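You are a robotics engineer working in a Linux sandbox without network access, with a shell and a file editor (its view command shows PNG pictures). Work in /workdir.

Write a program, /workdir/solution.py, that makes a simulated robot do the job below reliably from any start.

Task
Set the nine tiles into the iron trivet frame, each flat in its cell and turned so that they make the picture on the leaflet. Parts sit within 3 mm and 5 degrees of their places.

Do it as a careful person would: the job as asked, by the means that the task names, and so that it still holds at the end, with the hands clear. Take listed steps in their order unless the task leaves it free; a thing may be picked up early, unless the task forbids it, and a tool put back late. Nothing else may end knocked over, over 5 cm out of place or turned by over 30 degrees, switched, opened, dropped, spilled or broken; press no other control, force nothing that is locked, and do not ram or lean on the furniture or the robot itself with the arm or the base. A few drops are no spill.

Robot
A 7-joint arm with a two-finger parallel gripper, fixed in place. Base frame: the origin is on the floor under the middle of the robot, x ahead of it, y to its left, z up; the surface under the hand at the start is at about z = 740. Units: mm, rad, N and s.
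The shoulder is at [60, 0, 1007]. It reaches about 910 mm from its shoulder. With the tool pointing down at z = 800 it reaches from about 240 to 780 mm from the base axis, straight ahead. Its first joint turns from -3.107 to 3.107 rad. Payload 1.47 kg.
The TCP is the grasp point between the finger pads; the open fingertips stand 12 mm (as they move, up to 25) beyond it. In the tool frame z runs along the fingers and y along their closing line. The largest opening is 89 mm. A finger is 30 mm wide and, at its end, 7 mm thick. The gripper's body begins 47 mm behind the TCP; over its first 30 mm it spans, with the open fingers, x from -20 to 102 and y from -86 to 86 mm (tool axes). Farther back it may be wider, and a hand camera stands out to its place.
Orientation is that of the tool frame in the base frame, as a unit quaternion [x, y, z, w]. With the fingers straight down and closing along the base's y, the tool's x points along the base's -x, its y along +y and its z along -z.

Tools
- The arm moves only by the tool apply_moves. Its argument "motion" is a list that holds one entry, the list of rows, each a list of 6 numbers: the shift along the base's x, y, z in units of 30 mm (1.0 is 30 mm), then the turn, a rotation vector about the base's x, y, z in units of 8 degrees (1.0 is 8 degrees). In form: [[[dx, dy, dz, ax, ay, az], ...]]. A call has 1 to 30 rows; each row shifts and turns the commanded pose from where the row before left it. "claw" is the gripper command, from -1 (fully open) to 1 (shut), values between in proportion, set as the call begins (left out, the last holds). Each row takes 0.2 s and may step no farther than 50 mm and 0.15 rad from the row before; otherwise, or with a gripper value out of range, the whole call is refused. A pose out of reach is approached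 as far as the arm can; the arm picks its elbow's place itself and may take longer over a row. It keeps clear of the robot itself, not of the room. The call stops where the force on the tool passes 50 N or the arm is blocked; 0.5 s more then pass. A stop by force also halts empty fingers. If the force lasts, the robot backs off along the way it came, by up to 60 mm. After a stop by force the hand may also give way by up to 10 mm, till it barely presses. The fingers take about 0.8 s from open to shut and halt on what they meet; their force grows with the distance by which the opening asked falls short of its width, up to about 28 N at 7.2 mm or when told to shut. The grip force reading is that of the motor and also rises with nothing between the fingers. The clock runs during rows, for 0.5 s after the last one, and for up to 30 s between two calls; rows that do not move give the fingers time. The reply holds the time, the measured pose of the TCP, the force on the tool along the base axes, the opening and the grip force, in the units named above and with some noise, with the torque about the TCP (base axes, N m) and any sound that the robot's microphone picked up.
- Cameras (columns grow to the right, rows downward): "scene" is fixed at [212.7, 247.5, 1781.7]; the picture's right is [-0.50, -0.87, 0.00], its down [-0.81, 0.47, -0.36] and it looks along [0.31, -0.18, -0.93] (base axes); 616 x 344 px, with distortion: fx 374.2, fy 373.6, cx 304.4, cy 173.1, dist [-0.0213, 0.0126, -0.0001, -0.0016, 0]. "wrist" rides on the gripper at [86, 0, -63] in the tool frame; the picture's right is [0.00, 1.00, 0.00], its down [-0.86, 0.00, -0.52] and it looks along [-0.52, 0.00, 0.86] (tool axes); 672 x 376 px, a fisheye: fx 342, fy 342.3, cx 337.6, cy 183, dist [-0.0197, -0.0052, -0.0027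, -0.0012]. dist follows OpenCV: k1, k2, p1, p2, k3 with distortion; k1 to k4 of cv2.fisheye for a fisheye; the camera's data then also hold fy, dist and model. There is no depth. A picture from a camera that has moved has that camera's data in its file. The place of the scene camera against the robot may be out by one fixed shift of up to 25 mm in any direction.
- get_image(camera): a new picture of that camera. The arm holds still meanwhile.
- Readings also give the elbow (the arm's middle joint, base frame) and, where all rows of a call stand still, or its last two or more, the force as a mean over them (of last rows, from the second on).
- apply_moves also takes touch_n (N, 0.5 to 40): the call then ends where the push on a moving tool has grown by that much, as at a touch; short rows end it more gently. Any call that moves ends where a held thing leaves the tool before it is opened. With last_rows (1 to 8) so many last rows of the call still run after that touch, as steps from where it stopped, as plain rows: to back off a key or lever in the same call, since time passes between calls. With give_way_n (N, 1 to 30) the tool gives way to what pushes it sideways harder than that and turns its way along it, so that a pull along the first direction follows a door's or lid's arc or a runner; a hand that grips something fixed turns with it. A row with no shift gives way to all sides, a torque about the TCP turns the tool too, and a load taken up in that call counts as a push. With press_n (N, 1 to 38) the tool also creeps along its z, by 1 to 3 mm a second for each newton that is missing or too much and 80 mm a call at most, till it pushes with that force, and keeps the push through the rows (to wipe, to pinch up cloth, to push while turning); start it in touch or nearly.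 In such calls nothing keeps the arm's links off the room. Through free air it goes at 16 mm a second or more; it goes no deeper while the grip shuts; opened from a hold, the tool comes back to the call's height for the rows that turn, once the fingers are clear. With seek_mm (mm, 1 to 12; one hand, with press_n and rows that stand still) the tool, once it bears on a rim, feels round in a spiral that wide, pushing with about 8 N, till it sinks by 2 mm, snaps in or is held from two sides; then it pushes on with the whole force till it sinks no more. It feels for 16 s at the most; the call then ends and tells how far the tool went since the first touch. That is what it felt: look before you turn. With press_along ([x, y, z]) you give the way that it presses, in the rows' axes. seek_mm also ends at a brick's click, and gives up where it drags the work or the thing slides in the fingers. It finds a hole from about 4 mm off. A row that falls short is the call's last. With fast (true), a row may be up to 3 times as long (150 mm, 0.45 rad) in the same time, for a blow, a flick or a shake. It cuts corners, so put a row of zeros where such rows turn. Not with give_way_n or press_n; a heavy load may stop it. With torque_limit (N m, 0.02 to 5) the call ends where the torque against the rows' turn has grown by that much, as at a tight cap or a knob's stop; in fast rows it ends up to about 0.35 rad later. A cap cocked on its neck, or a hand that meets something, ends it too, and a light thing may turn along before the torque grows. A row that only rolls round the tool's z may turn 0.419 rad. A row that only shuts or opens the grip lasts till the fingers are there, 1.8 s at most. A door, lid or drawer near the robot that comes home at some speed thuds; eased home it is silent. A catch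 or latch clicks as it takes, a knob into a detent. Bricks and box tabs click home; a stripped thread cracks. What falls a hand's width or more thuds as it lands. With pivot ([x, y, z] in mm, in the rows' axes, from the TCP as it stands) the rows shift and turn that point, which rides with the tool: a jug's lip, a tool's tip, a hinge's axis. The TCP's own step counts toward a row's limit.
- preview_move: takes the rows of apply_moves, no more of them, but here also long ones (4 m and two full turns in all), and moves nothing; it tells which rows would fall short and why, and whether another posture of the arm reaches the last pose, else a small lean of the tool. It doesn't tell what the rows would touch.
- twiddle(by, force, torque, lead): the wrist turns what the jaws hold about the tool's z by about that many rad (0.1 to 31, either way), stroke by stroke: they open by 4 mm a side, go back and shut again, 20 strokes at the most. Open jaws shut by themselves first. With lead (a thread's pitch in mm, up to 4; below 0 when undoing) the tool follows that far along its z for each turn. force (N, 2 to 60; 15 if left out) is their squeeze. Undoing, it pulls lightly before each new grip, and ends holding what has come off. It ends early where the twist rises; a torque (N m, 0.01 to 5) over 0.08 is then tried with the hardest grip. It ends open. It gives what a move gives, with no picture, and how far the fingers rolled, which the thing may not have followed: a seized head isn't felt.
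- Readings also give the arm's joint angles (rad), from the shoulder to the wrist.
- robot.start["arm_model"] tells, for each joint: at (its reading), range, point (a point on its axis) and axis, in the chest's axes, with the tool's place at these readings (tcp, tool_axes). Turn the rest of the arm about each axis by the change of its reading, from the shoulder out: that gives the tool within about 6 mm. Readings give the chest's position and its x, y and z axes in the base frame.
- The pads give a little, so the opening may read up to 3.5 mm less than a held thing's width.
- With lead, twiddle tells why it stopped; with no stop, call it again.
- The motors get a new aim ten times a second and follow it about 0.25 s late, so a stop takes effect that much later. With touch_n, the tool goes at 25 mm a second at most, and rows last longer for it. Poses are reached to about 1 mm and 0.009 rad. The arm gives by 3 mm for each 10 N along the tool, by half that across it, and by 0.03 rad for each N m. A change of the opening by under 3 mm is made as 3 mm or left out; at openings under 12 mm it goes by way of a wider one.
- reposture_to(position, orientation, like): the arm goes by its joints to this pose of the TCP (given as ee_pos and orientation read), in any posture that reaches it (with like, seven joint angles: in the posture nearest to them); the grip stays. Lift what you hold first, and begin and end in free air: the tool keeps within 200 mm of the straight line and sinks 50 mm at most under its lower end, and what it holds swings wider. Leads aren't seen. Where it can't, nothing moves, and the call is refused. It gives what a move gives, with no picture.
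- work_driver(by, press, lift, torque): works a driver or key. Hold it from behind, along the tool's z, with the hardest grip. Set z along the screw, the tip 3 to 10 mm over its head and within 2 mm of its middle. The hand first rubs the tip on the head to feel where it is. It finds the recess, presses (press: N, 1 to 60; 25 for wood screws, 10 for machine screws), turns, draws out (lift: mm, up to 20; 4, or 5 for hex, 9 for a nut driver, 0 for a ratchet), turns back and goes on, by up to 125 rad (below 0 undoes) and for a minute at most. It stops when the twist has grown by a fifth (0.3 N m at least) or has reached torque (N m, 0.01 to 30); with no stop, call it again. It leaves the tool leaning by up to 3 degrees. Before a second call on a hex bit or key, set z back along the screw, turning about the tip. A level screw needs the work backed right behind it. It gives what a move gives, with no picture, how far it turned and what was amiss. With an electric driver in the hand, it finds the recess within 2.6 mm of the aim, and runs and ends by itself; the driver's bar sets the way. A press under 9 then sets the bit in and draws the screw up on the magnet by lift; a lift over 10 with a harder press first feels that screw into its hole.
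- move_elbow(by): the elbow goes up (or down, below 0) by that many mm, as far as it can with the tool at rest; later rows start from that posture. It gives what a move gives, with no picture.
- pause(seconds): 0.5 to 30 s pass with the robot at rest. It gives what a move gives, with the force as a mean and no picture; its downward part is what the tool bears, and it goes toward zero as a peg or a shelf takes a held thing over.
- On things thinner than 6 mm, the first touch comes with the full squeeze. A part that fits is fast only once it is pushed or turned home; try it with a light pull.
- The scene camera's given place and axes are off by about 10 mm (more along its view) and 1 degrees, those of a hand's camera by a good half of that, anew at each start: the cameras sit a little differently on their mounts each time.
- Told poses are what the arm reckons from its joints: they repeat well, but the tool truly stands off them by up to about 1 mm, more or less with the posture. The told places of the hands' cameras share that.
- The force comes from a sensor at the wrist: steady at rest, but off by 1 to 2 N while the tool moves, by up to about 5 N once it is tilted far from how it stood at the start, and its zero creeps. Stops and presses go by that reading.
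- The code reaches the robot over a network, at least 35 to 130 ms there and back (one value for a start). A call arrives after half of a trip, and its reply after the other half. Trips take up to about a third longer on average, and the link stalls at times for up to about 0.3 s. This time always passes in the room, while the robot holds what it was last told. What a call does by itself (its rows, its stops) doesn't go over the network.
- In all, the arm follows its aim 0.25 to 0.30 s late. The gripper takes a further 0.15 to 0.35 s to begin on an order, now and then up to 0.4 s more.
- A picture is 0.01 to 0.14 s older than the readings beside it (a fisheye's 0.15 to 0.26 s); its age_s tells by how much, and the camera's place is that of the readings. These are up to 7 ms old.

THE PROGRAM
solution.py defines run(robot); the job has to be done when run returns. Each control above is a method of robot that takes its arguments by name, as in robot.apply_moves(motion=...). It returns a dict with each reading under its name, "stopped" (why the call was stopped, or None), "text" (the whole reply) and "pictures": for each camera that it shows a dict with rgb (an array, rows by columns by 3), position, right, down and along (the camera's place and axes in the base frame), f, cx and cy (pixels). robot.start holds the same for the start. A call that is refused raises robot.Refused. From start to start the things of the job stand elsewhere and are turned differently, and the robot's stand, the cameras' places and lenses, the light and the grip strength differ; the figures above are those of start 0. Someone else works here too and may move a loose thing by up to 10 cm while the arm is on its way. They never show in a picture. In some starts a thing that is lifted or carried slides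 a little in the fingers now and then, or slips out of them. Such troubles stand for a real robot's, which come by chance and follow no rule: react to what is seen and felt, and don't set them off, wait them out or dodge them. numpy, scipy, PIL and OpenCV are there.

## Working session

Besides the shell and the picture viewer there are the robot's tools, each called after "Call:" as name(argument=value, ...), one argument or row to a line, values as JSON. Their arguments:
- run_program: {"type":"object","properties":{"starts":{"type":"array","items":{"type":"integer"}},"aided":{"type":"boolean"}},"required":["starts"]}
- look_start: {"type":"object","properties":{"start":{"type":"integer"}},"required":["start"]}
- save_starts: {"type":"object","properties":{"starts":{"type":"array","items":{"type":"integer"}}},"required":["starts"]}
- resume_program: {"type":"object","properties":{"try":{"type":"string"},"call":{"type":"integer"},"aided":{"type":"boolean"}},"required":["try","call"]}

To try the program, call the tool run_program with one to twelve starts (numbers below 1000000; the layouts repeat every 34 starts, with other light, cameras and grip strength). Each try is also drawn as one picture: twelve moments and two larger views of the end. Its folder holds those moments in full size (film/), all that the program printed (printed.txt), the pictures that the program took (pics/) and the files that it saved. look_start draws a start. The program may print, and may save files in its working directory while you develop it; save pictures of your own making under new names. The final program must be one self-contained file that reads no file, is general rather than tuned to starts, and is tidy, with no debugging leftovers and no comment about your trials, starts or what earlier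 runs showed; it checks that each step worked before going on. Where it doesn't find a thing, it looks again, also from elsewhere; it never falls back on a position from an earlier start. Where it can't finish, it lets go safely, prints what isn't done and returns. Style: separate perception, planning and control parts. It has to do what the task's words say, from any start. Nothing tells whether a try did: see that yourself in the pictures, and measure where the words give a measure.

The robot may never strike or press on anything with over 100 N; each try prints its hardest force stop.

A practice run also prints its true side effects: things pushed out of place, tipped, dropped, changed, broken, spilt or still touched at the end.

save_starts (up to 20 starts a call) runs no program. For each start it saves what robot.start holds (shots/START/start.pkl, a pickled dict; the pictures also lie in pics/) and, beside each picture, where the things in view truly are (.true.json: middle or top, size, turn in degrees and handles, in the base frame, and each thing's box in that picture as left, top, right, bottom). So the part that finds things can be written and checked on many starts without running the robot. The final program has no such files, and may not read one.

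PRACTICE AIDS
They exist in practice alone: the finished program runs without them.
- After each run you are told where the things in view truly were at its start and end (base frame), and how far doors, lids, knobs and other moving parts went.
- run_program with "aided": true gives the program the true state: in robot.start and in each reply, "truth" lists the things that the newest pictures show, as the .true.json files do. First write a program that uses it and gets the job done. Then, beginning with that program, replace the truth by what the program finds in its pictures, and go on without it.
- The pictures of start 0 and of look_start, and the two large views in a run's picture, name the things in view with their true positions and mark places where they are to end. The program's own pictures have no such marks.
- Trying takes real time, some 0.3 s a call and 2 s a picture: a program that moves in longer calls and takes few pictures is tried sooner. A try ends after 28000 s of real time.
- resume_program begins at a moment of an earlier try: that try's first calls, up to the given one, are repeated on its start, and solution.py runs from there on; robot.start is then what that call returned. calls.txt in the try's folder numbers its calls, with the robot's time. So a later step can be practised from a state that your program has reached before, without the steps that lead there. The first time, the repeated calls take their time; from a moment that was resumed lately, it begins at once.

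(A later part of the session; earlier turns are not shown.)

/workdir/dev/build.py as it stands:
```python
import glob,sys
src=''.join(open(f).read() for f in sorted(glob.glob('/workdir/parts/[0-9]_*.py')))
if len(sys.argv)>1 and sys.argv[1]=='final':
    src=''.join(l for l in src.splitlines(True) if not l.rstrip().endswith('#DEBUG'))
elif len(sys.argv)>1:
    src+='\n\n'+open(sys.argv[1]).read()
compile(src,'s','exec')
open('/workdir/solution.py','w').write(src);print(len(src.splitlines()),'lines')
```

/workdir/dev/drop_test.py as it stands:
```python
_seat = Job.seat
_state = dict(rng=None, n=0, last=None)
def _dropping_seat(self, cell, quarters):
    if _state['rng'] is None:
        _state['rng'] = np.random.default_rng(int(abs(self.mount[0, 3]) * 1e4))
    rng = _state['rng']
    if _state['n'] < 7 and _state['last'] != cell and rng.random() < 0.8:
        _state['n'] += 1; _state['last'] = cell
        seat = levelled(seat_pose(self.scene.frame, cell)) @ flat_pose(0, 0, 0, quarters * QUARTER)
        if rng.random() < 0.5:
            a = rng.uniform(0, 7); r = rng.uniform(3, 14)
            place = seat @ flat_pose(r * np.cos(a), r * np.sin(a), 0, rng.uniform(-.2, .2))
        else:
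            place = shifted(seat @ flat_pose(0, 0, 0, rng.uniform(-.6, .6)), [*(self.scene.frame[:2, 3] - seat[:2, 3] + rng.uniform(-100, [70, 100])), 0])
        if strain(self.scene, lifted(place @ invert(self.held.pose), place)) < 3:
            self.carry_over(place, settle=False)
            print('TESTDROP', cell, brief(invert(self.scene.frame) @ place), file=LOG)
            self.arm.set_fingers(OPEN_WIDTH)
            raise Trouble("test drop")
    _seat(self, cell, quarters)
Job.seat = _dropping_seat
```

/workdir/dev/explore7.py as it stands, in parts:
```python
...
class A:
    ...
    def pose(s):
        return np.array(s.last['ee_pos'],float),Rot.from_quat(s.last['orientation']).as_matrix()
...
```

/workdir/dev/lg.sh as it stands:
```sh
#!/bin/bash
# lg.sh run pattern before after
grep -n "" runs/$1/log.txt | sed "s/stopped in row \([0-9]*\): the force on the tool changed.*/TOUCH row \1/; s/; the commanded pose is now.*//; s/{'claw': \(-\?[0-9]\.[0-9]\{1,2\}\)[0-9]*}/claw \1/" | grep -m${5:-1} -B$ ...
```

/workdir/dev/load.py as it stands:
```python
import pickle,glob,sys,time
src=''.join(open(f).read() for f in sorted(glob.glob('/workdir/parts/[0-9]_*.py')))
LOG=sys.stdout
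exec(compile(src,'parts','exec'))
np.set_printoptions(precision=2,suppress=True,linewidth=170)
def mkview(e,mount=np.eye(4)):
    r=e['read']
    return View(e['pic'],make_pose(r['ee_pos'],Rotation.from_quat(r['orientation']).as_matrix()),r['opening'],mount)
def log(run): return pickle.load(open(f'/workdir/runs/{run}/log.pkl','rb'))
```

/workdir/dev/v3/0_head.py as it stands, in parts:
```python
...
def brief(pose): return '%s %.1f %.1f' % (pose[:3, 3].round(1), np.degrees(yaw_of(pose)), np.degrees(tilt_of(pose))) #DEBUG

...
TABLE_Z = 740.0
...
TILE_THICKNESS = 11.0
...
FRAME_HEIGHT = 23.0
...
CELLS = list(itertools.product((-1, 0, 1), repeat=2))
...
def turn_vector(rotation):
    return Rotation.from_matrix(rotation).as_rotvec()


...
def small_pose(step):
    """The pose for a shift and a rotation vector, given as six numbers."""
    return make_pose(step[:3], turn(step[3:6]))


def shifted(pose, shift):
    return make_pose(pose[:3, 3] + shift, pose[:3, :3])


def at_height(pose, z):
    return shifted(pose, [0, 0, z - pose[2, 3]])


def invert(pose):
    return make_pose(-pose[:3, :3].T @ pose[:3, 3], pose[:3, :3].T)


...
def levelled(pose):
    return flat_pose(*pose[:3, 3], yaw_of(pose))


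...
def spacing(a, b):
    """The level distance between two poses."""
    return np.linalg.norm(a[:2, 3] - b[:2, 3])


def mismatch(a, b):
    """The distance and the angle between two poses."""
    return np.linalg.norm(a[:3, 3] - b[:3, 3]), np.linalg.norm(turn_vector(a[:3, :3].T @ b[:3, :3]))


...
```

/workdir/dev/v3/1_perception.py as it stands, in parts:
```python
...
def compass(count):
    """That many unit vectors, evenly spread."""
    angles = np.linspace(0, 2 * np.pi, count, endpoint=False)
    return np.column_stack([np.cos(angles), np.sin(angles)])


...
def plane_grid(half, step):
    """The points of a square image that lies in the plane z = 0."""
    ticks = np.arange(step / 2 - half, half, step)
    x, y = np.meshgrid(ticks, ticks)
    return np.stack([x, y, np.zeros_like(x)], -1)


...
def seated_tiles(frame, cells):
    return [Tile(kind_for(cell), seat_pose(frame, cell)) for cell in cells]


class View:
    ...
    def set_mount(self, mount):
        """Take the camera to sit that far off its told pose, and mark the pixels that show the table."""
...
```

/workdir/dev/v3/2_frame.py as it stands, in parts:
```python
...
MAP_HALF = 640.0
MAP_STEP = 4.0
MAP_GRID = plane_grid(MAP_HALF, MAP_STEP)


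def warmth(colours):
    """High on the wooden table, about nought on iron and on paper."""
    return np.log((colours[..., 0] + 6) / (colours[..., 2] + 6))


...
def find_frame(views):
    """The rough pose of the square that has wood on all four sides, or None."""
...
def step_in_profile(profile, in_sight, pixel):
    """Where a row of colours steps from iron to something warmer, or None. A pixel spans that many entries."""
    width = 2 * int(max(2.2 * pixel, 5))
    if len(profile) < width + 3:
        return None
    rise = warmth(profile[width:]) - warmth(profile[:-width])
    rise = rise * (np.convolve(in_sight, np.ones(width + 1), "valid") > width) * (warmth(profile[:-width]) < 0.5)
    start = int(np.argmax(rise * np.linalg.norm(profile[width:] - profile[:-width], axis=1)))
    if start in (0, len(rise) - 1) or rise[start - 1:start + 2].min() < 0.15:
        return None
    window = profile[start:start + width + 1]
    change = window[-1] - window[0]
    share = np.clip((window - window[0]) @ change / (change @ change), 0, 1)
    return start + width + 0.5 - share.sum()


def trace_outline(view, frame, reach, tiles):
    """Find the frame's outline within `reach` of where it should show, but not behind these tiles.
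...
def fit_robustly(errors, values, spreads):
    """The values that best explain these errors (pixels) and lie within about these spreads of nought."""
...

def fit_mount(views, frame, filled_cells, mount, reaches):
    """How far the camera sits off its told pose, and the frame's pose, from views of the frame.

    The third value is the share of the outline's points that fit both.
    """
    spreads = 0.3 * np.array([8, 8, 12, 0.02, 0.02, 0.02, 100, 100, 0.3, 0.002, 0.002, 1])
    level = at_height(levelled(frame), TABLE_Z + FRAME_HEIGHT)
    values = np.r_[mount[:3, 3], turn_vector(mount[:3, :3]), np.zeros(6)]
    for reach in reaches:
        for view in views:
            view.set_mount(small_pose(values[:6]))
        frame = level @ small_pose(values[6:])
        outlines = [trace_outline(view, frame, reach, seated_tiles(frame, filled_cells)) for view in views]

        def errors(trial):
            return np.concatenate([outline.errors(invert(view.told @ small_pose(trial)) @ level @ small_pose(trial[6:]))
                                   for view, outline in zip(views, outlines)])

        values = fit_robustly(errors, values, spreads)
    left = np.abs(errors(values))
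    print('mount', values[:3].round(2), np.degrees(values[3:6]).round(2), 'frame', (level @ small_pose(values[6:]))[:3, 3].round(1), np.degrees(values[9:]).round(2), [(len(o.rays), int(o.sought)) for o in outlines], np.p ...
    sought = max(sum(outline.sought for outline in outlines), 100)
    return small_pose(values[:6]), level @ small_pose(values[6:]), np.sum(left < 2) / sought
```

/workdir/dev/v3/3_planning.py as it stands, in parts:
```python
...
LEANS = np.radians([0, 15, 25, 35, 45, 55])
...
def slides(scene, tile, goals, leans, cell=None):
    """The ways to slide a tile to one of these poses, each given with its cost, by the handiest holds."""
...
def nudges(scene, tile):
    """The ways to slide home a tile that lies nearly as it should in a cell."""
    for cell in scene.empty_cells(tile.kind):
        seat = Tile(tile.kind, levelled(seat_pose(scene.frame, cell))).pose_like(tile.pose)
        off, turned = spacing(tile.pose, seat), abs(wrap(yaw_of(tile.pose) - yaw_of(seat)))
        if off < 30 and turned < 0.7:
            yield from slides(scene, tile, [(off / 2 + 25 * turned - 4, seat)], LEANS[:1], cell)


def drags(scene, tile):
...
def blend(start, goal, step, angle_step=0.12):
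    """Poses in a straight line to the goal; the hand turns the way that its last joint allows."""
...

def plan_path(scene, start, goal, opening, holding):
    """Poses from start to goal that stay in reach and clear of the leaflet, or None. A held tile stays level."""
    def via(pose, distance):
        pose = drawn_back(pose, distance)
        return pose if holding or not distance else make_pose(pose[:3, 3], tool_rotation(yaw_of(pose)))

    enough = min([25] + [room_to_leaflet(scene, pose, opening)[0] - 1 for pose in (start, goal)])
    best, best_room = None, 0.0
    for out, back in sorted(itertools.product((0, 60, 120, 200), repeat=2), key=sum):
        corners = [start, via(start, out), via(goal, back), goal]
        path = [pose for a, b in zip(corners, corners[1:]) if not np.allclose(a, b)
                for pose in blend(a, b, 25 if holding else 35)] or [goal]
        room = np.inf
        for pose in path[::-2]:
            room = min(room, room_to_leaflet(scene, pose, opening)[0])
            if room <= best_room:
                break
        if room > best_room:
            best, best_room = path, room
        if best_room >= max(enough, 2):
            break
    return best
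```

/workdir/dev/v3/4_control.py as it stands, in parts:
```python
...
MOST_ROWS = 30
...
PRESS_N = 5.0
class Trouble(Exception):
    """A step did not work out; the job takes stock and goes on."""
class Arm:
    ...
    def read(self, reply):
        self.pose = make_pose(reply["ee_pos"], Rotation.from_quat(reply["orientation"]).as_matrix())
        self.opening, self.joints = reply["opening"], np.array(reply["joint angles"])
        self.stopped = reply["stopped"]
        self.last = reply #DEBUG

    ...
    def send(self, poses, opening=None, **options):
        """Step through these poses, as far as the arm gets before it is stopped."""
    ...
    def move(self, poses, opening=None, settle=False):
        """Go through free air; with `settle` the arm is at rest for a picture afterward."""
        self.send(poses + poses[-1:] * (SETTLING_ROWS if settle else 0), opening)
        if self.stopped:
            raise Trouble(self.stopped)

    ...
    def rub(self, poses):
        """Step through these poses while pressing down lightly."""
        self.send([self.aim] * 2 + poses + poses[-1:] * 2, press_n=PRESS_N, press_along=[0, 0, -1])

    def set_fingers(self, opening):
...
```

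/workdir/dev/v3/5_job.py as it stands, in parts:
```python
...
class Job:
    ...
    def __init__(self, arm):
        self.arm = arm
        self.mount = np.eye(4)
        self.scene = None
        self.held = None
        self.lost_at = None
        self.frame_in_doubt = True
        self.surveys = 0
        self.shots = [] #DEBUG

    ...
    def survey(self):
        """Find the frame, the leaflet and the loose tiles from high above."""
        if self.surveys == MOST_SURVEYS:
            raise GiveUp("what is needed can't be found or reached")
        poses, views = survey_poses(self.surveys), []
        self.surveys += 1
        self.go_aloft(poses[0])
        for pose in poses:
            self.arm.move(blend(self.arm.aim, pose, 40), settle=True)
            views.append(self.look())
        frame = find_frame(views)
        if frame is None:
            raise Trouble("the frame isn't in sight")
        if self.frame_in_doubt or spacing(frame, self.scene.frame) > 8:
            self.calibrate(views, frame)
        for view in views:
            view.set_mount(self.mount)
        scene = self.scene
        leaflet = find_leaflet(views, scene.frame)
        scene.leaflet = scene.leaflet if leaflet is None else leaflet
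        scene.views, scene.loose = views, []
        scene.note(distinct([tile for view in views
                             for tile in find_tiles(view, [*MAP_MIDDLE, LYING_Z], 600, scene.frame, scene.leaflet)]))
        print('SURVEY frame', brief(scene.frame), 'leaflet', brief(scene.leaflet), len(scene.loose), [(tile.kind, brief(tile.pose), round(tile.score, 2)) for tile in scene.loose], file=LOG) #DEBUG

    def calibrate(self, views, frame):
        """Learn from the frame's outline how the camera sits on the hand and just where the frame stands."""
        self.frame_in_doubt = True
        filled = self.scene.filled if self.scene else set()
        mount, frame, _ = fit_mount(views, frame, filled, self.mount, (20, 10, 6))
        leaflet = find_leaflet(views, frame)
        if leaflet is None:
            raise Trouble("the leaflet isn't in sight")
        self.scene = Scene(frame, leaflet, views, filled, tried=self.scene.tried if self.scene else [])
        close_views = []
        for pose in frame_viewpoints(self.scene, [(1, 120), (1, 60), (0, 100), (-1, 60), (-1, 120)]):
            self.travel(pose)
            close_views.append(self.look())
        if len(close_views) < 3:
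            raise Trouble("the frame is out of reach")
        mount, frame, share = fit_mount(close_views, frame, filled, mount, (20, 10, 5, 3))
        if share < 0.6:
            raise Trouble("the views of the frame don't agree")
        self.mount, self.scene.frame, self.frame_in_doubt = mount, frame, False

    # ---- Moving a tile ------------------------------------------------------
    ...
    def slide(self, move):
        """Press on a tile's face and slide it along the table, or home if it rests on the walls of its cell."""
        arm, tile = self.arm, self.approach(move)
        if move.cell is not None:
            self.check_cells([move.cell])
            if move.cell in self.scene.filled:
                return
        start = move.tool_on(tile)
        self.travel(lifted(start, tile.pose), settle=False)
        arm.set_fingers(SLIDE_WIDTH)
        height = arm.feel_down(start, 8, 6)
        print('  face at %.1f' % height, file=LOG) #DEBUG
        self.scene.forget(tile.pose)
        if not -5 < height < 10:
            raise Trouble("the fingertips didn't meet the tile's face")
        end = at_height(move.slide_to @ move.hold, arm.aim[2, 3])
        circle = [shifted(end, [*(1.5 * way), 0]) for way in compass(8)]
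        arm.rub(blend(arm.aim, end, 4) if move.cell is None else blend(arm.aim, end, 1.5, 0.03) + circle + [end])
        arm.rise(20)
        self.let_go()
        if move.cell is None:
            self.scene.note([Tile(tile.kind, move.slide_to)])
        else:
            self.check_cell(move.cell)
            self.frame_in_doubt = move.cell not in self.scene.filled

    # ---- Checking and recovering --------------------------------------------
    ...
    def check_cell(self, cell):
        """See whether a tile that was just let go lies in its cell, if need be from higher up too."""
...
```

```bash
cd /workdir && python - <<'E'
import re
def sub(path, old, new):
    s=open(path).read(); assert s.count(old)==1,(path,old,s.count(old)); open(path,'w').write(s.replace(old,new))
F='parts/2_frame.py'
sub(F,'''    rise = warmth(profile[width:]) - warmth(profile[:-width])
    rise = rise * (np.convolve(in_sight, np.ones(width + 1), "valid") > width) * (warmth(profile[:-width]) < 0.5)
''','''    inner, outer = warmth(profile[:-width]), warmth(profile[width:])
    rise = (outer - inner) * (np.abs(inner) < 0.5) * (np.convolve(in_sight, np.ones(width + 1), "valid") > width)
''')
sub(F,'''def fit_mount(views, frame, filled_cells, mount, reaches):
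    """How far the camera sits off its told pose, and the frame's pose, from views of the frame.

    The third value is the share of the outline's points that fit both.
    """
    spreads = 0.3 * np.array([8, 8, 12, 0.02, 0.02, 0.02, 100, 100, 0.3, 0.002, 0.002, 1])
    level = at_height(levelled(frame), TABLE_Z + FRAME_HEIGHT)
    values = np.r_[mount[:3, 3], turn_vector(mount[:3, :3]), np.zeros(6)]
    for reach in reaches:
        for view in views:
            view.set_mount(small_pose(values[:6]))
        frame = level @ small_pose(values[6:])
        outlines = [trace_outline(view, frame, reach, seated_tiles(frame, filled_cells)) for view in views]

        def errors(trial):
            return np.concatenate([outline.errors(invert(view.told @ small_pose(trial)) @ level @ small_pose(trial[6:]))
                                   for view, outline in zip(views, outlines)])

        values = fit_robustly(errors, values, spreads)
    left = np.abs(errors(values))
    print('mount', values[:3].round(2), np.degrees(values[3:6]).round(2), 'frame', (level @ small_pose(values[6:]))[:3, 3].round(1), np.degrees(values[9:]).round(2), [(len(o.rays), int(o.sought)) for o in outlines], np.percentile(left, [50, 90]).round(2), file=LOG) #DEBUG
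    sought = max(sum(outline.sought for outline in outlines), 100)
    return small_pose(values[:6]), level @ small_pose(values[6:]), np.sum(left < 2) / sought
''','''def fit_mount(views, frame, filled_cells, mount, reaches, mount_known):
    """How far the camera sits off its told pose, and the frame's pose, from views of the frame.

    A mount that is known stays as it is. The third value is the share of the outline's points that fit both.
    """
    def poses(trial):
        return mount @ small_pose(trial[:6]), level @ small_pose(trial[6:])

    def errors(trial):
        trial_mount, trial_frame = poses(trial)
        return np.concatenate([outline.errors(invert(view.told @ trial_mount) @ trial_frame)
                               for view, outline in zip(views, outlines)])

    spreads = np.r_[MOUNT_SPREADS * (1e-4 if mount_known else 1), 30, 30, 0.1, 0.0006, 0.0006, 0.3]
    level, values = at_height(levelled(frame), TABLE_Z + FRAME_HEIGHT), np.zeros(12)
    for reach in reaches:
        best_mount, frame = poses(values)
        for view in views:
            view.set_mount(best_mount)
        outlines = [trace_outline(view, frame, reach, seated_tiles(frame, filled_cells)) for view in views]
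        values = fit_robustly(errors, values, spreads)
    sought = max(sum(outline.sought for outline in outlines), 100)
    print('mount', poses(values)[0][:3, 3].round(2), np.degrees(turn_vector(poses(values)[0][:3, :3])).round(2), 'frame', brief(poses(values)[1]), [(len(o.rays), int(o.sought)) for o in outlines], np.percentile(np.abs(errors(values)), [50, 90]).round(2), 'share %.2f' % (np.sum(np.abs(errors(values)) < 1) / sought), file=LOG) #DEBUG
    return *poses(values), np.sum(np.abs(errors(values)) < 1) / sought
''')
sub(F,'''MAP_GRID = plane_grid(MAP_HALF, MAP_STEP)
''','''MAP_GRID = plane_grid(MAP_HALF, MAP_STEP)
MOUNT_SPREADS = np.array([2.4, 2.4, 3.6, 0.006, 0.006, 0.006])
''')
E
cat > dev/t24.py <<'E'
exec(open('/workdir/dev/load.py').read())
import io,os
from multiprocessing import Pool
def one(run):
    global LOG
    LOG=io.StringIO()
    L=log(run)
    n=next(i for i,e in enumerate(L) if not np.allclose(e['mount'],np.eye(4)))
    V=[mkview(e) for e in L[:6]]
    fr=find_frame(V); m,fr,_=fit_mount(V,fr,set(),np.eye(4),(20,10,6),False)
    C=[mkview(e) for e in L[6:n]]
    m,fr,sh=fit_mount(C,fr,set(),m,(20,10,5,3),False)
    d=mismatch(m,L[n]['mount'])
    return '%s n=%d share %.2f diff %.2f mm %.2f deg frame %s'%(run,n,sh,d[0],np.degrees(d[1]),brief(fr))
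runs=[os.path.basename(os.path.dirname(f)) for f in sorted(glob.glob('/workdir/runs/01[0-9]*/log.pkl'))]
with Pool(4) as p:
    for r in p.imap(one,runs): print(r,flush=True)
E
nproc; python --version; time OMP_NUM_THREADS=1 python dev/t24.py
```

```text
2
Python 3.13.15
010_start10 n=11 share 1.09 diff 1.24 mm 0.80 deg frame [ 556.5 -199.   763. ] -0.0 0.0
010_start2 n=11 share 1.07 diff 0.47 mm 0.34 deg frame [554.1 -99.1 763. ] -0.1 0.0
010_start3 n=11 share 1.11 diff 0.30 mm 0.23 deg frame [654.6  -1.5 763. ] -0.2 0.0
010_start7 n=11 share 1.11 diff 0.86 mm 0.51 deg frame [705.2  -1.6 763. ] -0.2 0.0
010_start8 n=11 share 1.12 diff 0.01 mm 0.04 deg frame [554.6  48.8 763. ] -0.2 0.0
010_start9 n=11 share 1.01 diff 0.95 mm 0.66 deg frame [605.5 -50.8 763. ] -0.2 0.0
011_start45 n=11 share 1.04 diff 0.91 mm 0.48 deg frame [656.7  51.1 763. ] -0.1 0.0
011_start47 n=11 share 1.17 diff 0.17 mm 0.17 deg frame [656.4 -49.8 763. ] -0.0 0.0
011_start48 n=11 share 1.02 diff 0.95 mm 0.61 deg frame [555.4 101.5 763. ] -0.4 0.0
011_start49 n=11 share 1.02 diff 0.26 mm 0.15 deg frame [706.7 -50.4 763. ] -0.2 0.0
011_start50 n=11 share 1.00 diff 0.34 mm 0.18 deg frame [556.4   1.4 763. ] -0.1 0.0
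011_start51 n=11 share 1.16 diff 0.07 mm 0.05 deg frame [655.2  -1.5 763. ] -0.2 0.0
011_start53 n=11 share 1.07 diff 0.55 mm 0.35 deg frame [606.3 -50.5 763. ] -0.3 0.0
011_start54 n=11 share 1.19 diff 0.21 mm 0.11 deg frame [605.2 101.6 763. ] 0.0 0.0
011_start55 n=11 share 1.18 diff 0.82 mm 0.53 deg frame [655.2  51.1 763. ] -0.1 0.1
011_start56 n=11 share 1.02 diff 0.77 mm 0.53 deg frame [652.8  49.4 763. ] -0.0 0.0
011_start58 n=11 share 1.06 diff 0.11 mm 0.04 deg frame [605.8  52.3 763. ] 0.0 0.0
011_start59 n=11 share 1.10 diff 0.19 mm 0.12 deg frame [655.8  50.3 763. ] -0.2 0.1
012_start27 n=11 share 1.18 diff 0.72 mm 0.40 deg frame [656.1  50.7 763. ] -0.3 0.0
012_start28 n=11 share 1.14 diff 0.37 mm 0.27 deg frame [605.2 101.4 763. ] 0.0 0.0
012_start29 n=11 share 1.04 diff 0.77 mm 0.56 deg frame [705.7  49.5 763. ] -0.2 0.0
012_start31 n=11 share 1.03 diff 0.83 mm 0.59 deg frame [705.7  50.5 763. ] -0.1 0.0
012_start32 n=11 share 1.13 diff 1.72 mm 1.07 deg frame [655.6  48.3 763. ] -0.1 0.0
012_start33 n=11 share 1.13 diff 0.26 mm 0.18 deg frame [604.1 -99.3 763. ] -0.1 0.0
013_start11 n=11 share 1.03 diff 1.18 mm 0.67 deg frame [654.5  51.  763. ] -0.2 0.0
013_start15 n=11 share 1.12 diff 0.58 mm 0.36 deg frame [705.2 -51.8 763. ] -0.1 0.1
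013_start21 n=11 share 1.02 diff 0.45 mm 0.22 deg frame [656.   51.3 763. ] -0.4 0.0
013_start25 n=11 share 1.02 diff 0.47 mm 0.26 deg frame [655.7  50.9 763. ] -0.3 0.0
014_start47 n=11 share 1.18 diff 0.37 mm 0.29 deg frame [656.4 -49.8 763. ] -0.1 0.0
014_start49 n=11 share 1.02 diff 0.22 mm 0.05 deg frame [706.7 -50.5 763. ] -0.0 0.0
014_start53 n=11 share 1.05 diff 0.40 mm 0.27 deg frame [606.2 -50.7 763. ] -0.4 0.0
014_start55 n=11 share 1.16 diff 0.76 mm 0.49 deg frame [655.2  51.  763. ] -0.1 0.0
014_start58 n=11 share 1.06 diff 0.09 mm 0.03 deg frame [605.8  52.3 763. ] -0.0 0.0
014_start59 n=11 share 1.10 diff 0.35 mm 0.23 deg frame [655.8  50.3 763. ] -0.1 0.0
015_start34 n=11 share 1.04 diff 0.12 mm 0.09 deg frame [554.3  -1.1 763. ] 0.1 0.0
015_start35 n=11 share 1.05 diff 0.54 mm 0.33 deg frame [553.5 -99.2 763. ] 0.0 0.0
015_start38 n=11 share 1.02 diff 0.05 mm 0.05 deg frame [704.4   1.4 763. ] -0.3 0.1
015_start39 n=11 share 1.01 diff 0.17 mm 0.04 deg frame [553.7   1.6 763. ] -0.1 0.0
015_start40 n=11 share 1.03 diff 0.25 mm 0.11 deg frame [654.4 -50.9 763. ] -0.1 0.0
015_start46 n=11 share 1.18 diff 0.79 mm 0.50 deg frame [605.1  -1.3 763. ] -0.2 0.0
real	0m42.116s
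user	1m19.210s
sys	0m2.101s
```

```bash
cd /workdir && cat > dev/ed.py <<'E'
def sub(path, old, new):
    path='/workdir/parts/'+path
    s=open(path).read(); assert s.count(old)==1,(path,old,s.count(old)); open(path,'w').write(s.replace(old,new))
E
python - <<'E'
import sys; sys.path.insert(0,'dev')
from ed import sub
F='2_frame.py'
sub(F,'''    def poses(trial):
        return mount @ small_pose(trial[:6]), level @ small_pose(trial[6:])
''','''    def poses(trial):
        return mount if mount_known else small_pose(trial[:6]), level @ small_pose(trial[6:])
''')
sub(F,'''    spreads = np.r_[MOUNT_SPREADS * (1e-4 if mount_known else 1), 30, 30, 0.1, 0.0006, 0.0006, 0.3]
    level, values = at_height(levelled(frame), TABLE_Z + FRAME_HEIGHT), np.zeros(12)
''','''    spreads = 0.3 * np.array([8, 8, 12, 0.02, 0.02, 0.02, 100, 100, 0.3, 0.002, 0.002, 1])
    level = at_height(levelled(frame), TABLE_Z + FRAME_HEIGHT)
    values = np.r_[mount[:3, 3], turn_vector(mount[:3, :3]), np.zeros(6)]
''')
sub(F,'''MOUNT_SPREADS = np.array([2.4, 2.4, 3.6, 0.006, 0.006, 0.006])
''','')
J='5_job.py'
sub(J,'''        filled = self.scene.filled if self.scene else set()
        mount, frame, _ = fit_mount(views, frame, filled, self.mount, (20, 10, 6))
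''','''        filled = self.scene.filled if self.scene else set()
        mount, frame, _ = fit_mount(views, frame, filled, self.mount, (20, 10, 6), self.mount_known)
''')
sub(J,'''        mount, frame, share = fit_mount(close_views, frame, filled, mount, (20, 10, 5, 3))
        if share < 0.6:
            raise Trouble("the views of the frame don't agree")
        self.mount, self.scene.frame, self.frame_in_doubt = mount, frame, False
''','''        mount, frame, share = fit_mount(close_views, frame, filled, mount, (20, 10, 5, 3), self.mount_known)
        if share < (0.5 if self.mount_known else 0.7):
            raise Trouble("the views of the frame don't agree")
        self.mount, self.mount_known = mount, True
        self.scene.frame, self.frame_in_doubt = frame, False
''')
sub(J,'''        self.mount = np.eye(4)
''','''        self.mount = np.eye(4)
        self.mount_known = False
''')
sub(J,'''        """Learn from the frame's outline how the camera sits on the hand and just where the frame stands."""''',
'''        """Learn from the frame's outline just where it stands and, once, how the camera sits on the hand."""''')
sub(J,'''            self.check_cell(move.cell)
            self.frame_in_doubt = move.cell not in self.scene.filled
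''','''            self.check_cell(move.cell)
''')
sub(J,'''        if frame is None:
            return set(cells)
''','''        self.frame_in_doubt = frame is None
        if frame is None:
            return set(cells)
''')
sub(J,'''        end = at_height(move.slide_to @ move.hold, arm.aim[2, 3])
        circle = [shifted(end, [*(1.5 * way), 0]) for way in compass(8)]
        arm.rub(blend(arm.aim, end, 4) if move.cell is None else blend(arm.aim, end, 1.5, 0.03) + circle + [end])
''','''        end = at_height(move.slide_to @ move.hold, arm.aim[2, 3])
        arm.rub(blend(arm.aim, end, 4) if move.cell is None else nudge_path(arm.aim, end, tile))
''')
P='3_planning.py'
sub(P,'''        if off < 30 and turned < 0.7:
            yield from slides(scene, tile, [(off / 2 + 25 * turned - 4, seat)], LEANS[:1], cell)
''','''        if off < 30 and turned < 0.7:
            tries = sum(spacing(seat, earlier) < 15 for earlier in scene.tried)
            yield from slides(scene, tile, [(off / 2 + 25 * turned + 3 * tries - 4, seat)], LEANS[:1], cell)
''')
sub(P,'''def plan_path(scene, start, goal, opening, holding):''','''def nudge_path(start, goal, tile):
    """To the goal, farther by as much as a tilted tile's foot trails its face, and once round in a small circle."""
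    end = shifted(goal, TILE_THICKNESS * tile.pose[:3, 2] * [1, 1, 0])
    circle = [shifted(end, [*(2.5 * way), 0]) for way in compass(10)]
    return blend(start, end, 1.5, 0.03) + [end] * 2 + circle + [end]


def plan_path(scene, start, goal, opening, holding):''')
E
sed -i 's/^runs=.*/runs=[os.path.basename(os.path.dirname(f)) for f in sorted(glob.glob("\/workdir\/runs\/01[0-9]*\/log.pkl"))]/; s/Pool(4)/Pool(2)/' dev/t24.py
OMP_NUM_THREADS=1 python dev/t24.py | awk '{print $1,$4,$6,$8}' | column -c 200
cat > dev/t25.py <<'E'
exec(open('/workdir/dev/load.py').read())
for run,sv,cl,filled in [('015_start39',range(54,60),range(60,65),set(CELLS)-{(-1,-1),(1,-1),(-1,1)}),('015_start34',range(56,62),range(62,67),set(CELLS)-{(1,-1)})]:
    L=log(run); m=L[12]['mount']
    V=[mkview(L[i],m) for i in sv]; fr=find_frame(V)
    _,fr,_=fit_mount(V,fr,filled,m,(20,10,6),True)
    C=[mkview(L[i],m) for i in cl]
    _,fr,sh=fit_mount(C,fr,filled,m,(20,10,5,3),True)
    _,fr,sh=fit_mount(C,fr,set(),m,(20,10,5,3),True)
E
python dev/t25.py
```

```text
peak 0.79
mount [-7.04 -0.23 13.81] [-0.28  0.31  0.41] frame [552.9   2.7 763. ] 0.2 0.0 [(72, 56), (43, 43), (44, 41), (112, 122), (31, 40), (0, 0)] [0.27 2.66] share 0.88
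mount [-7.04 -0.23 13.81] [-0.28  0.31  0.41] frame [553.5   1.9 763. ] -0.1 0.0 [(125, 123), (77, 67), (105, 115), (63, 61), (111, 103)] [0.16 0.71] share 1.01
mount [-7.04 -0.23 13.81] [-0.28  0.31  0.41] frame [553.5   1.8 763. ] -0.1 0.1 [(125, 125), (80, 79), (105, 117), (78, 78), (123, 123)] [0.18 0.76] share 0.95
peak 0.79
mount [ 6.85  4.77 -7.02] [ 0.07  0.31 -0.04] frame [554.5  -1.  763. ] 0.1 0.0 [(87, 30), (49, 31), (21, 21), (119, 106), (30, 38), (0, 0)] [0.16 1.47] share 1.19
mount [ 6.85  4.77 -7.02] [ 0.07  0.31 -0.04] frame [554.3  -1.1 763. ] 0.0 0.0 [(123, 101), (70, 68), (113, 74), (60, 49), (122, 82)] [0.21 0.48] share 1.29
mount [ 6.85  4.77 -7.02] [ 0.07  0.31 -0.04] frame [554.3  -1.1 763. ] 0.0 0.0 [(129, 120), (86, 88), (109, 110), (79, 78), (122, 121)] [0.23 0.5 ] share 1.01bash: column: command not found
```

```bash
cd /workdir && python - <<'E'
import sys; sys.path.insert(0,'dev')
from ed import sub
sub('4_control.py','''        """Step through these poses while pressing down lightly."""
        self.send([self.aim] * 2 + poses + poses[-1:] * 2, press_n=PRESS_N, press_along=[0, 0, -1])
''','''        """Step through these poses while pressing down lightly; the press sets the height."""
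        count = MOST_ROWS - 4
        for first in range(0, len(poses), count):
            part = [at_height(pose, self.aim[2, 3]) for pose in poses[first:first + count]]
            self.send([self.aim] * 2 + part + part[-1:] * 2, press_n=PRESS_N, press_along=[0, 0, -1])
            if self.stopped:
                return
''')
E
OMP_NUM_THREADS=1 python dev/t24.py | awk '{printf "%s %s %s %s | ", $1,$4,$6,$8}'; python dev/build.py dev/drop_test.py
```

```text
010_start10 1.09 0.00 0.00 | 010_start2 1.07 0.00 0.00 | 010_start3 1.11 0.00 0.00 | 010_start7 1.11 0.00 0.00 | 010_start8 1.12 0.00 0.00 | 010_start9 1.01 0.00 0.00 | 011_start45 1.04 0.00 0.00 | 011_start47 1.17 0.00 0.00 | 011_start48 1.02 0.03 0.01 | 011_start49 1.02 0.01 0.00 | 011_start50 1.00 0.03 0.01 | 011_start51 1.17 0.01 0.00 | 011_start53 1.08 0.00 0.00 | 011_start54 1.19 0.00 0.00 | 011_start55 1.17 0.00 0.00 | 011_start56 1.03 0.00 0.00 | 011_start58 1.06 0.00 0.00 | 011_start59 1.10 0.00 0.00 | 012_start27 1.18 0.00 0.00 | 012_start28 1.13 0.00 0.00 | 012_start29 1.05 0.00 0.00 | 012_start31 1.03 0.00 0.00 | 012_start32 1.13 0.00 0.00 | 012_start33 1.13 0.00 0.00 | 013_start11 1.03 0.01 0.00 | 013_start15 1.12 0.00 0.00 | 013_start21 1.02 0.00 0.00 | 013_start25 1.02 0.00 0.00 | 014_start47 1.18 0.00 0.00 | 014_start49 1.02 0.00 0.00 | 014_start53 1.06 0.00 0.00 | 014_start55 1.16 0.00 0.00 | 014_start58 1.06 0.00 0.00 | 014_start59 1.10 0.00 0.00 | 015_start34 1.05 0.00 0.00 | 015_start35 1.05 0.00 0.00 | 015_start38 1.02 0.01 0.00 | 015_start39 1.02 0.03 0.01 | 015_start40 1.04 0.00 0.00 | 015_start46 1.18 0.00 0.00 | 1573 lines
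```

Call:
run_program(
  starts=[34,39,40,46,41,42],
)

```text
start 34: the program ran to its end; ended at 540 s after 394 calls; force stops 0; side effects: trivet tile6 is still touched; picture: runs/016_start34/film.png
truly, at the start (base frame, mm): sunflower tile middle [711.0, 350.0, 745.0], turned 1.0 degrees; petal tile middle [372.0, -362.0, 745.0], turned -162.0 degrees; petal tile middle [393.0, 111.0, 745.0], turned -125.0 degrees; petal tile middle [571.0, -461.0, 745.0], turned -89.0 degrees; petal tile middle [542.0, 303.0, 745.0], turned -133.0 degrees; leaf tile middle [564.0, 161.0, 745.0], turned 106.0 degrees; leaf tile middle [530.0, -188.0, 745.0], turned 54.0 degrees; leaf tile middle [501.0, -356.0, 745.0], turned -67.0 degrees; leaf tile middle [642.0, -390.0, 745.0], turned -85.0 degrees
truly, at the end (base frame, mm): sunflower tile middle [556.0, -1.0, 763.0], turned 0.0 degrees; petal tile middle [556.0, -55.0, 763.0], turned -180.0 degrees; petal tile middle [610.0, 0.0, 763.0], turned -90.0 degrees; petal tile middle [500.0, 0.0, 763.0], turned 90.0 degrees; petal tile middle [556.0, 55.0, 763.0], turned 0.0 degrees; leaf tile middle [564.0, 161.0, 745.0], turned 106.0 degrees; leaf tile middle [571.0, -295.0, 791.0], turned 150.0 degrees; leaf tile middle [501.0, -356.0, 745.0], turned -67.0 degrees; leaf tile middle [642.0, -390.0, 745.0], turned -85.0 degrees; leaflet middle [813.0, -125.0, 873.0], turned -90.0 degrees; iron trivet frame middle [555.0, 0.0, 751.0], turned -90.0 degrees
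into the table
Setback: a move would have run into the table
Setback: a move would have run into the table
Setback: a move would have run into the table
Setback: a move would have run into the table
Setback: a move would have run into the table
Setback: a move would have run into the table
Setback: a move would have run into the table
Setback: a move would have run into the table
Setback: a move would have run into the table
Setback: a move would have run into the table
Setback: a move would have run into the table
Setback: a move would have run into the table
Setback: a move would have run into the table
Setback: a move would have run into the table
Setback: a move would have run into the table
Setback: a move would have run into the table
Setback: a move would have run into the table
Setback: a move would have run into the table
Setback: a move would have run into the table
Setback: a move would have run into the table
Setback: a move would have run into the table
Setback: a move would have run into the table
Setback: a move would have run into the table
Setback: a move would have run into the table
Setback: a move would have run into the table
Setback: a move would have run into the table
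Setback: a move would have run into the table
Setback: a move would have run into the table
Setback: a move would have run into the table
Setback: a move would have run into the table
Setback: a move would have run into the table
Setback: a move would have run into the table
Setback: a move would have run into the table
Setback: a move would have run into the table
Setback: a move would have run into the table
Setback: a move would have run into the table
Setback: a move would have run into the table
Setback: a move would have run into the table
Setback: a move would have run into the table
Setback: a move would have run into the table
Setback: a move would have run into the table
Setback: a move would have run into the table
Setback: a move would have run into the table
Setback: a move would have run into the table
Setback: a move would have run into the table
Setback: a move would have run into the table
Setback: a move would have run into the table
Setback: a move would have run into the table
Setback: a move would have run into the table
Giving up: too many steps went wrong
The hand could not go all the way back: a move would have run into the table
Not done: leaf tile in cell (-1, -1), leaf tile in cell (-1, 1), leaf tile in cell (1, -1), leaf tile in cell (1, 1)

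start 39: the program ran to its end; ended at 801 s after 377 calls; force stops 0; side effects: none; picture: runs/016_start39/film.png
truly, at the start (base frame, mm): sunflower tile middle [425.0, 172.0, 745.0], turned 135.0 degrees; petal tile middle [694.0, -322.0, 745.0], turned 163.0 degrees; petal tile middle [576.0, 397.0, 745.0], turned 96.0 degrees; petal tile middle [364.0, 34.0, 745.0], turned 130.0 degrees; petal tile middle [322.0, 255.0, 745.0], turned -77.0 degrees; leaf tile middle [590.0, 167.0, 745.0], turned 145.0 degrees; leaf tile middle [630.0, -210.0, 745.0], turned 87.0 degrees; leaf tile middle [472.0, -181.0, 745.0], turned -67.0 degrees; leaf tile middle [587.0, -451.0, 745.0], turned 178.0 degrees; iron trivet frame middle [555.0, 0.0, 751.0], turned -90.0 degrees
truly, at the end (base frame, mm): sunflower tile middle [556.0, -1.0, 763.0], turned 180.0 degrees; petal tile middle [556.0, -56.0, 763.0], turned -179.0 degrees; petal tile middle [554.0, 56.0, 763.0], turned 0.0 degrees; petal tile middle [500.0, -1.0, 763.0], turned 90.0 degrees; petal tile middle [610.0, -1.0, 763.0], turned -90.0 degrees; leaf tile middle [611.0, 55.0, 763.0], turned -90.0 degrees; leaf tile middle [500.0, 54.0, 763.0], turned 0.0 degrees; leaf tile middle [500.0, -55.0, 763.0], turned 91.0 degrees; leaf tile middle [610.0, -55.0, 763.0], turned -179.0 degrees; iron trivet frame middle [555.0, 0.0, 751.0], turned -90.0 degrees
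Setback: test drop
Setback: stopped in row 7: the held thing left the tool; the commanded pose is now the measured one
Setback: stopped in row 13: the held thing left the tool; the commanded pose is now the measured one
Setback: the fingers missed the tile
Setback: stopped in row 4: the held thing left the tool; the commanded pose is now the measured one
Setback: stopped in row 11: the held thing left the tool; the commanded pose is now the measured one
Setback: test drop
Setback: the fingers missed the tile
Setback: the fingers missed the tile
Setback: the fingers missed the tile
Setback: the fingers missed the tile
Setback: the fingers missed the tile
Setback: the fingers missed the tile
Setback: stopped in row 5: the held thing left the tool; the commanded pose is now the measured one
Setback: test drop
Setback: the fingers missed the tile
Setback: the fingers missed the tile
Setback: the fingers missed the tile
Setback: the fingers missed the tile
Setback: the fingers missed the tile
Setback: the fingers missed the tile
Setback: the fingers missed the tile
Setback: the fingers missed the tile
Setback: the fingers missed the tile
Setback: test drop
All nine tiles lie in their cells.

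start 40: the program ran to its end; ended at 454 s after 227 calls; force stops 0; side effects: none; picture: runs/016_start40/film.png
truly, at the start (base frame, mm): sunflower tile middle [520.0, 303.0, 745.0], turned -79.0 degrees; petal tile middle [386.0, -289.0, 745.0], turned -74.0 degrees; petal tile middle [488.0, 74.0, 745.0], turned -39.0 degrees; petal tile middle [697.0, -208.0, 745.0], turned -155.0 degrees; petal tile middle [720.0, 156.0, 745.0], turned 106.0 degrees; leaf tile middle [624.0, 280.0, 745.0], turned 79.0 degrees; leaf tile middle [484.0, -43.0, 745.0], turned -121.0 degrees; leaf tile middle [571.0, -211.0, 745.0], turned 107.0 degrees; leaf tile middle [571.0, -396.0, 745.0], turned 40.0 degrees; iron trivet frame middle [655.0, -50.0, 751.0], turned -90.0 degrees
truly, at the end (base frame, mm): sunflower tile middle [656.0, -51.0, 763.0], turned -90.0 degrees; petal tile middle [710.0, -50.0, 763.0], turned -90.0 degrees; petal tile middle [655.0, 4.0, 763.0], turned 0.0 degrees; petal tile middle [655.0, -105.0, 763.0], turned 180.0 degrees; petal tile middle [600.0, -51.0, 763.0], turned 90.0 degrees; leaf tile middle [710.0, 5.0, 763.0], turned -89.0 degrees; leaf tile middle [600.0, 5.0, 763.0], turned 0.0 degrees; leaf tile middle [710.0, -106.0, 763.0], turned 180.0 degrees; leaf tile middle [600.0, -105.0, 763.0], turned 90.0 degrees; iron trivet frame middle [655.0, -50.0, 751.0], turned -90.0 degrees
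Setback: test drop
Setback: a petal tile isn't where it was
Setback: test drop
Setback: test drop
Setback: test drop
Setback: test drop
Setback: stopped in row 13: the held thing left the tool; the commanded pose is now the measured one
Setback: test drop
All nine tiles lie in their cells.

start 46: the program ran to its end; ended at 429 s after 215 calls; force stops 0; side effects: none; picture: runs/016_start46/film.png
truly, at the start (base frame, mm): sunflower tile middle [591.0, 195.0, 745.0], turned -155.0 degrees; petal tile middle [404.0, 25.0, 745.0], turned -162.0 degrees; petal tile middle [561.0, 301.0, 745.0], turned -135.0 degrees; petal tile middle [720.0, -267.0, 745.0], turned 118.0 degrees; petal tile middle [713.0, 219.0, 745.0], turned 57.0 degrees; leaf tile middle [432.0, 190.0, 745.0], turned 101.0 degrees; leaf tile middle [639.0, -367.0, 745.0], turned 121.0 degrees; leaf tile middle [622.0, -158.0, 745.0], turned 17.0 degrees; leaf tile middle [414.0, -111.0, 745.0], turned 43.0 degrees; iron trivet frame middle [605.0, 0.0, 751.0], turned -90.0 degrees
truly, at the end (base frame, mm): sunflower tile middle [605.0, -1.0, 763.0], turned 179.0 degrees; petal tile middle [606.0, -56.0, 763.0], turned 180.0 degrees; petal tile middle [661.0, -1.0, 763.0], turned -90.0 degrees; petal tile middle [550.0, 0.0, 763.0], turned 90.0 degrees; petal tile middle [605.0, 55.0, 763.0], turned 0.0 degrees; leaf tile middle [660.0, 55.0, 763.0], turned -90.0 degrees; leaf tile middle [660.0, -55.0, 763.0], turned -180.0 degrees; leaf tile middle [550.0, 56.0, 763.0], turned 0.0 degrees; leaf tile middle [550.0, -55.0, 763.0], turned 90.0 degrees; iron trivet frame middle [605.0, 0.0, 751.0], turned -90.0 degrees
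Setback: test drop
Setback: test drop
Setback: test drop
Setback: test drop
Setback: test drop
Setback: test drop
Setback: test drop
All nine tiles lie in their cells.

start 41: the program ran to its end; ended at 1120 s after 521 calls; force stops 0; side effects: none; picture: runs/016_start41/film.png
truly, at the start (base frame, mm): sunflower tile middle [678.0, 213.0, 745.0], turned 133.0 degrees; petal tile middle [481.0, -248.0, 745.0], turned -47.0 degrees; petal tile middle [516.0, 143.0, 745.0], turned -43.0 degrees; petal tile middle [522.0, -113.0, 745.0], turned 148.0 degrees; petal tile middle [573.0, 238.0, 745.0], turned 171.0 degrees; leaf tile middle [792.0, 202.0, 745.0], turned 140.0 degrees; leaf tile middle [748.0, -204.0, 745.0], turned 38.0 degrees; leaf tile middle [785.0, -405.0, 745.0], turned -68.0 degrees; leaf tile middle [516.0, -399.0, 745.0], turned -82.0 degrees
truly, at the end (base frame, mm): sunflower tile middle [710.0, -1.0, 763.0], turned 89.0 degrees; petal tile middle [764.0, -2.0, 763.0], turned -91.0 degrees; petal tile middle [711.0, 54.0, 763.0], turned -1.0 degrees; petal tile middle [707.0, -55.0, 763.0], turned 179.0 degrees; petal tile middle [655.0, 2.0, 763.0], turned 89.0 degrees; leaf tile middle [765.0, 53.0, 763.0], turned -91.0 degrees; leaf tile middle [652.0, -54.0, 763.0], turned 88.0 degrees; leaf tile middle [763.0, -57.0, 763.0], turned 179.0 degrees; leaf tile middle [656.0, 57.0, 763.0], turned 179.0 degrees; iron trivet frame middle [709.0, 0.0, 751.0], turned -91.0 degrees
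Setback: test drop
Setback: the fingers missed the tile
Setback: test drop
Setback: test drop
Setback: test drop
Setback: test drop
Setback: test drop
Setback: the fingers missed the tile
Setback: the fingers missed the tile
Setback: the fingers missed the tile
Setback: the fingers missed the tile
Setback: the fingers missed the tile
Setback: the fingers missed the tile
Setback: the fingers missed the tile
Setback: the fingers missed the tile
Setback: a leaf tile isn't where it was
Setback: the fingers missed the tile
Setback: the fingers missed the tile
Setback: test drop
Setback: the fingers missed the tile
Setback: the fingers missed the tile
Setback: the fingers missed the tile
Setback: the fingers missed the tile
Setback: a leaf tile isn't where it was
Setback: the fingers missed the tile
Setback: the fingers missed the tile
Setback: the fingers missed the tile
Setback: the fingers missed the tile
Setback: the fingers missed the tile
Setback: a leaf tile isn't where it was
Setback: the fingers missed the tile
Setback: the fingers missed the tile
Setback: the fingers missed the tile
Setback: the fingers missed the tile
Setback: the fingers missed the tile
Setback: the fingers missed the tile
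Setback: the fingers missed the tile
Giving up: too many steps went wrong
Not done: leaf tile in cell (-1, 1)

start 42: the program ran to its end; ended at 505 s after 257 calls; force stops 0; side effects: none; picture: runs/016_start42/film.png
truly, at the start (base frame, mm): sunflower tile middle [436.0, 390.0, 745.0], turned 29.0 degrees; petal tile middle [638.0, -133.0, 745.0], turned 62.0 degrees; petal tile middle [599.0, 227.0, 745.0], turned -162.0 degrees; petal tile middle [454.0, -235.0, 745.0], turned 19.0 degrees; petal tile middle [381.0, 198.0, 745.0], turned -127.0 degrees; leaf tile middle [497.0, 303.0, 745.0], turned 56.0 degrees; leaf tile middle [399.0, -101.0, 745.0], turned 8.0 degrees; leaf tile middle [660.0, -237.0, 745.0], turned -1.0 degrees; leaf tile middle [481.0, -340.0, 745.0], turned 23.0 degrees; iron trivet frame middle [555.0, 50.0, 751.0], turned -90.0 degrees
truly, at the end (base frame, mm): sunflower tile middle [555.0, 49.0, 763.0], turned 0.0 degrees; petal tile middle [500.0, 50.0, 763.0], turned 91.0 degrees; petal tile middle [610.0, 51.0, 763.0], turned -90.0 degrees; petal tile middle [556.0, -5.0, 763.0], turned 180.0 degrees; petal tile middle [556.0, 105.0, 763.0], turned 0.0 degrees; leaf tile middle [500.0, 105.0, 763.0], turned 0.0 degrees; leaf tile middle [500.0, -6.0, 763.0], turned 90.0 degrees; leaf tile middle [610.0, -5.0, 763.0], turned -179.0 degrees; leaf tile middle [610.0, 104.0, 763.0], turned -90.0 degrees; iron trivet frame middle [555.0, 50.0, 751.0], turned -90.0 degrees
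Setback: test drop
Setback: test drop
Setback: a petal tile isn't where it was
Setback: test drop
Setback: the fingers missed the tile
Setback: the fingers missed the tile
Setback: the fingers missed the tile
Setback: the fingers missed the tile
Setback: the fingers missed the tile
Setback: the fingers missed the tile
Setback: test drop
Setback: test drop
Setback: test drop
Setback: test drop
All nine tiles lie in their cells.
```

```bash
cd /workdir && W=240 dev/lg.sh 016_start34 "would have run" 32 8
```

```text
268:   move 2 claw 1.0 to [ 443.8 -105.7  769.9] -130.3 22.3 err [0.2 0.1 0.4] [0.1 0.  0.1] q [ 0.03  0.19 -0.41  2.5   0.91  0.6   1.09] o 50.5 F [0.0, -0.2, 0.1] t 353.7 
269:   move 5 {} to [ 443.8 -105.6  819.1] -130.3 22.3 err [-0.   0.5 -0.1] [0.  0.1 0.2] q [ 0.04  0.03 -0.45  2.52  0.68  0.66  1.3 ] o 50.5 F [0.0, 0.2, -0.7] t 355.4 
270:   move 13 {} to [499.4 -56.1 810.2] -90.0 0.0 err [ 0.6 -0.1 -0.4] [ 0.4 -0.2 -0.2] q [ 0.23  0.18 -0.35  2.34  0.12  0.64  1.36] o 50.5 F [0.1, 0.1, -0.3] t 358.6 
271:  picture 48
272:  held 0.98 [ 0.6 -0.   6.3] -0.2 10.5 tilt [-10.17   2.73   0.06]
273:  frame fit [ 0.12  0.25 -0.12] [ 0.05  0.04 -0.05] [12. 54.] 65 of 65
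274:   move 5 {} to [500.4 -54.4 803.8] -89.8 10.5 err [ 0.2 -0.2  0.4] [ 0.2 -0.2 -0.2] q [ 0.34  0.23 -0.4   2.3  -0.14  0.67  1.63] o 50.5 F [0.0, 0.0, -0.3] t 360.4 
275:  picture 49
276:  held 0.97 [-0.   0.1 -0.5] -0.2 0.3 tilt [-0.25  0.16 -0.16]
277:  frame fit [ 0.05  0.   -0.25] [ 0.03  0.02 -0.03] [ 0. 40.] 38 of 35
278:   move 18 {'touch_n': 3.0} to [500.3 -54.5 775. ] -89.7 10.3 err [-0.3 -0.7 17.7] [-0.   0.2 -0.3] q [ 0.33  0.25 -0.39  2.31 -0.13  0.64  1.63] o 50.5 F [-1.3, 0.1, -0.3] t 362.2 TOUCH row 4
279:  down at 15.7
280:   move 2 {} to [500.3 -54.5 812.7] -89.7 10.3 err [ 0.2 -0.1  1.1] [-0.1  0.1 -0.4] q [ 0.34  0.2  -0.4   2.3  -0.15  0.7   1.64] o 50.5 F [0.1, 0.2, -0.6] t 363.2 
281:   move 4 {} to [500.3 -54.5 804.3] -89.7 10.3 err [ 0.  -0.3  0.7] [-0.1  0.1 -0.4] q [ 0.34  0.22 -0.4   2.3  -0.14  0.67  1.63] o 50.5 F [0.0, 0.0, -0.3] t 364.7 
282:  picture 50
283:  held 0.97 [-0.2 -0.2  0.1] -0.0 0.7 tilt [-0.51  0.44 -0.  ]
284:  frame fit [ 0.21  0.   -0.19] [ 0.02  0.01 -0.01] [ 0. 41.] 39 of 38
285:   move 18 {'touch_n': 3.0} to [500.3 -54.8 775. ] -89.6 10.4 err [-0.4 -0.2 19.6] [ 0.   0.  -0.4] q [ 0.33  0.25 -0.39  2.31 -0.14  0.64  1.63] o 50.5 F [0.1, 0.1, -0.4] t 366.4 TOUCH row 4
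286:  down at 17.6
287:   move 2 {} to [500.3 -54.8 814.6] -89.6 10.4 err [ 0.3 -0.4 -0.5] [ 0.   0.  -0.4] q [ 0.34  0.2  -0.4   2.3  -0.15  0.7   1.64] o 50.5 F [0.2, 0.0, -0.6] t 367.4 
288:   move 4 {} to [500.3 -54.8 804.2] -89.6 10.4 err [-0.2 -0.1 -0.5] [ 0.   0.  -0.4] q [ 0.34  0.22 -0.4   2.31 -0.14  0.67  1.63] o 50.5 F [0.0, 0.0, -0.3] t 368.9 
289:  picture 51
290:  held 0.97 [0.3 0.1 0.1] -0.0 0.6 tilt [-0.43  0.37 -0.05]
291:  frame fit [ 0.18  0.   -0.3 ] [ 0.03  0.02 -0.03] [ 0. 39.] 37 of 36
292:   move 18 {'touch_n': 3.0} to [500.5 -54.6 774.8] -89.6 10.4 err [-0.7 -0.8 18.7] [ 0.1  0.1 -0.4] q [ 0.33  0.25 -0.39  2.31 -0.13  0.64  1.63] o 50.5 F [-1.2, -0.4, -0.4] t 370.7 TOUCH row 4
293:  down at 16.7
294:   move 2 {} to [500.5 -54.6 813.5] -89.6 10.4 err [ 0.3  0.  -0.1] [ 0.  -0.  -0.4] q [ 0.34  0.2  -0.4   2.3  -0.15  0.7   1.64] o 50.5 F [0.1, 0.1, -0.4] t 371.7 
295:TROUBLE the tile can't be lined up with its cell
296:   move 3 {} to [480.6 -54.6 826.8] -89.6 10.4 err [0.2 0.  0.8] [ 0.  -0.  -0.4] q [ 0.35  0.11 -0.41  2.36 -0.2   0.72  1.67] o 50.5 F [0.0, 0.1, -0.6] t 373.0 
297:  picture 52
298:  held 0.97 [ 0.1 -0.3 -0.6] -0.0 0.6 tilt [-0.45  0.44 -0.04]
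299:   move 10 {} to [ 434.  -165.4  804.7] -24.0 10.4 err [-0.5 -0.8  0.2] [ 0.1  0.1 -0.1] q [ 0.11  0.03 -0.52  2.62 -0.1   0.33  0.11] o 50.5 F [0.0, 0.0, -0.4] t 375.8 
300:TROUBLE a move would have run into the table
301:   move 3 {} to [ 413.9 -165.6  826.8] -24.0 10.4 err [-0.3  0.1  0.3] [ 0.1 -0.  -0.2] q [ 0.08 -0.11 -0.52  2.67 -0.25  0.41  0.19] o 50.5 F [0.4, 0.0, -0.7] t 377.1 
302:  picture 53
303:  held 0.97 [ 0.6 -1.   0.4] 0.2 0.6 tilt [-0.53 -0.19  0.19]
304:   move 3 {} to [ 452.7 -198.2  804.2] -27.0 10.4 err [ 0.4 -0.7 -0.3] [0.2 0.3 0. ] q [ 0.08  0.13 -0.52  2.5   0.04  0.36  0.  ] o 50.5 F [0.0, 0.0, -0.6] t 378.5 
305:TROUBLE a move would have run into the table
306:   move 3 {} to [ 432.8 -198.4  826.8] -27.0 10.4 err [-0.   0.5 -0.2] [0.2 0.3 0. ] q [ 0.08 -0.   -0.56  2.56 -0.1   0.42  0.09] o 50.5 F [0.2, 0.0, -0.5] t 379.7 
307:  picture 54
308:  held 0.97 [ 0.1  0.4 -0.2] -0.1 0.5 tilt [-0.5  -0.06 -0.06]
```

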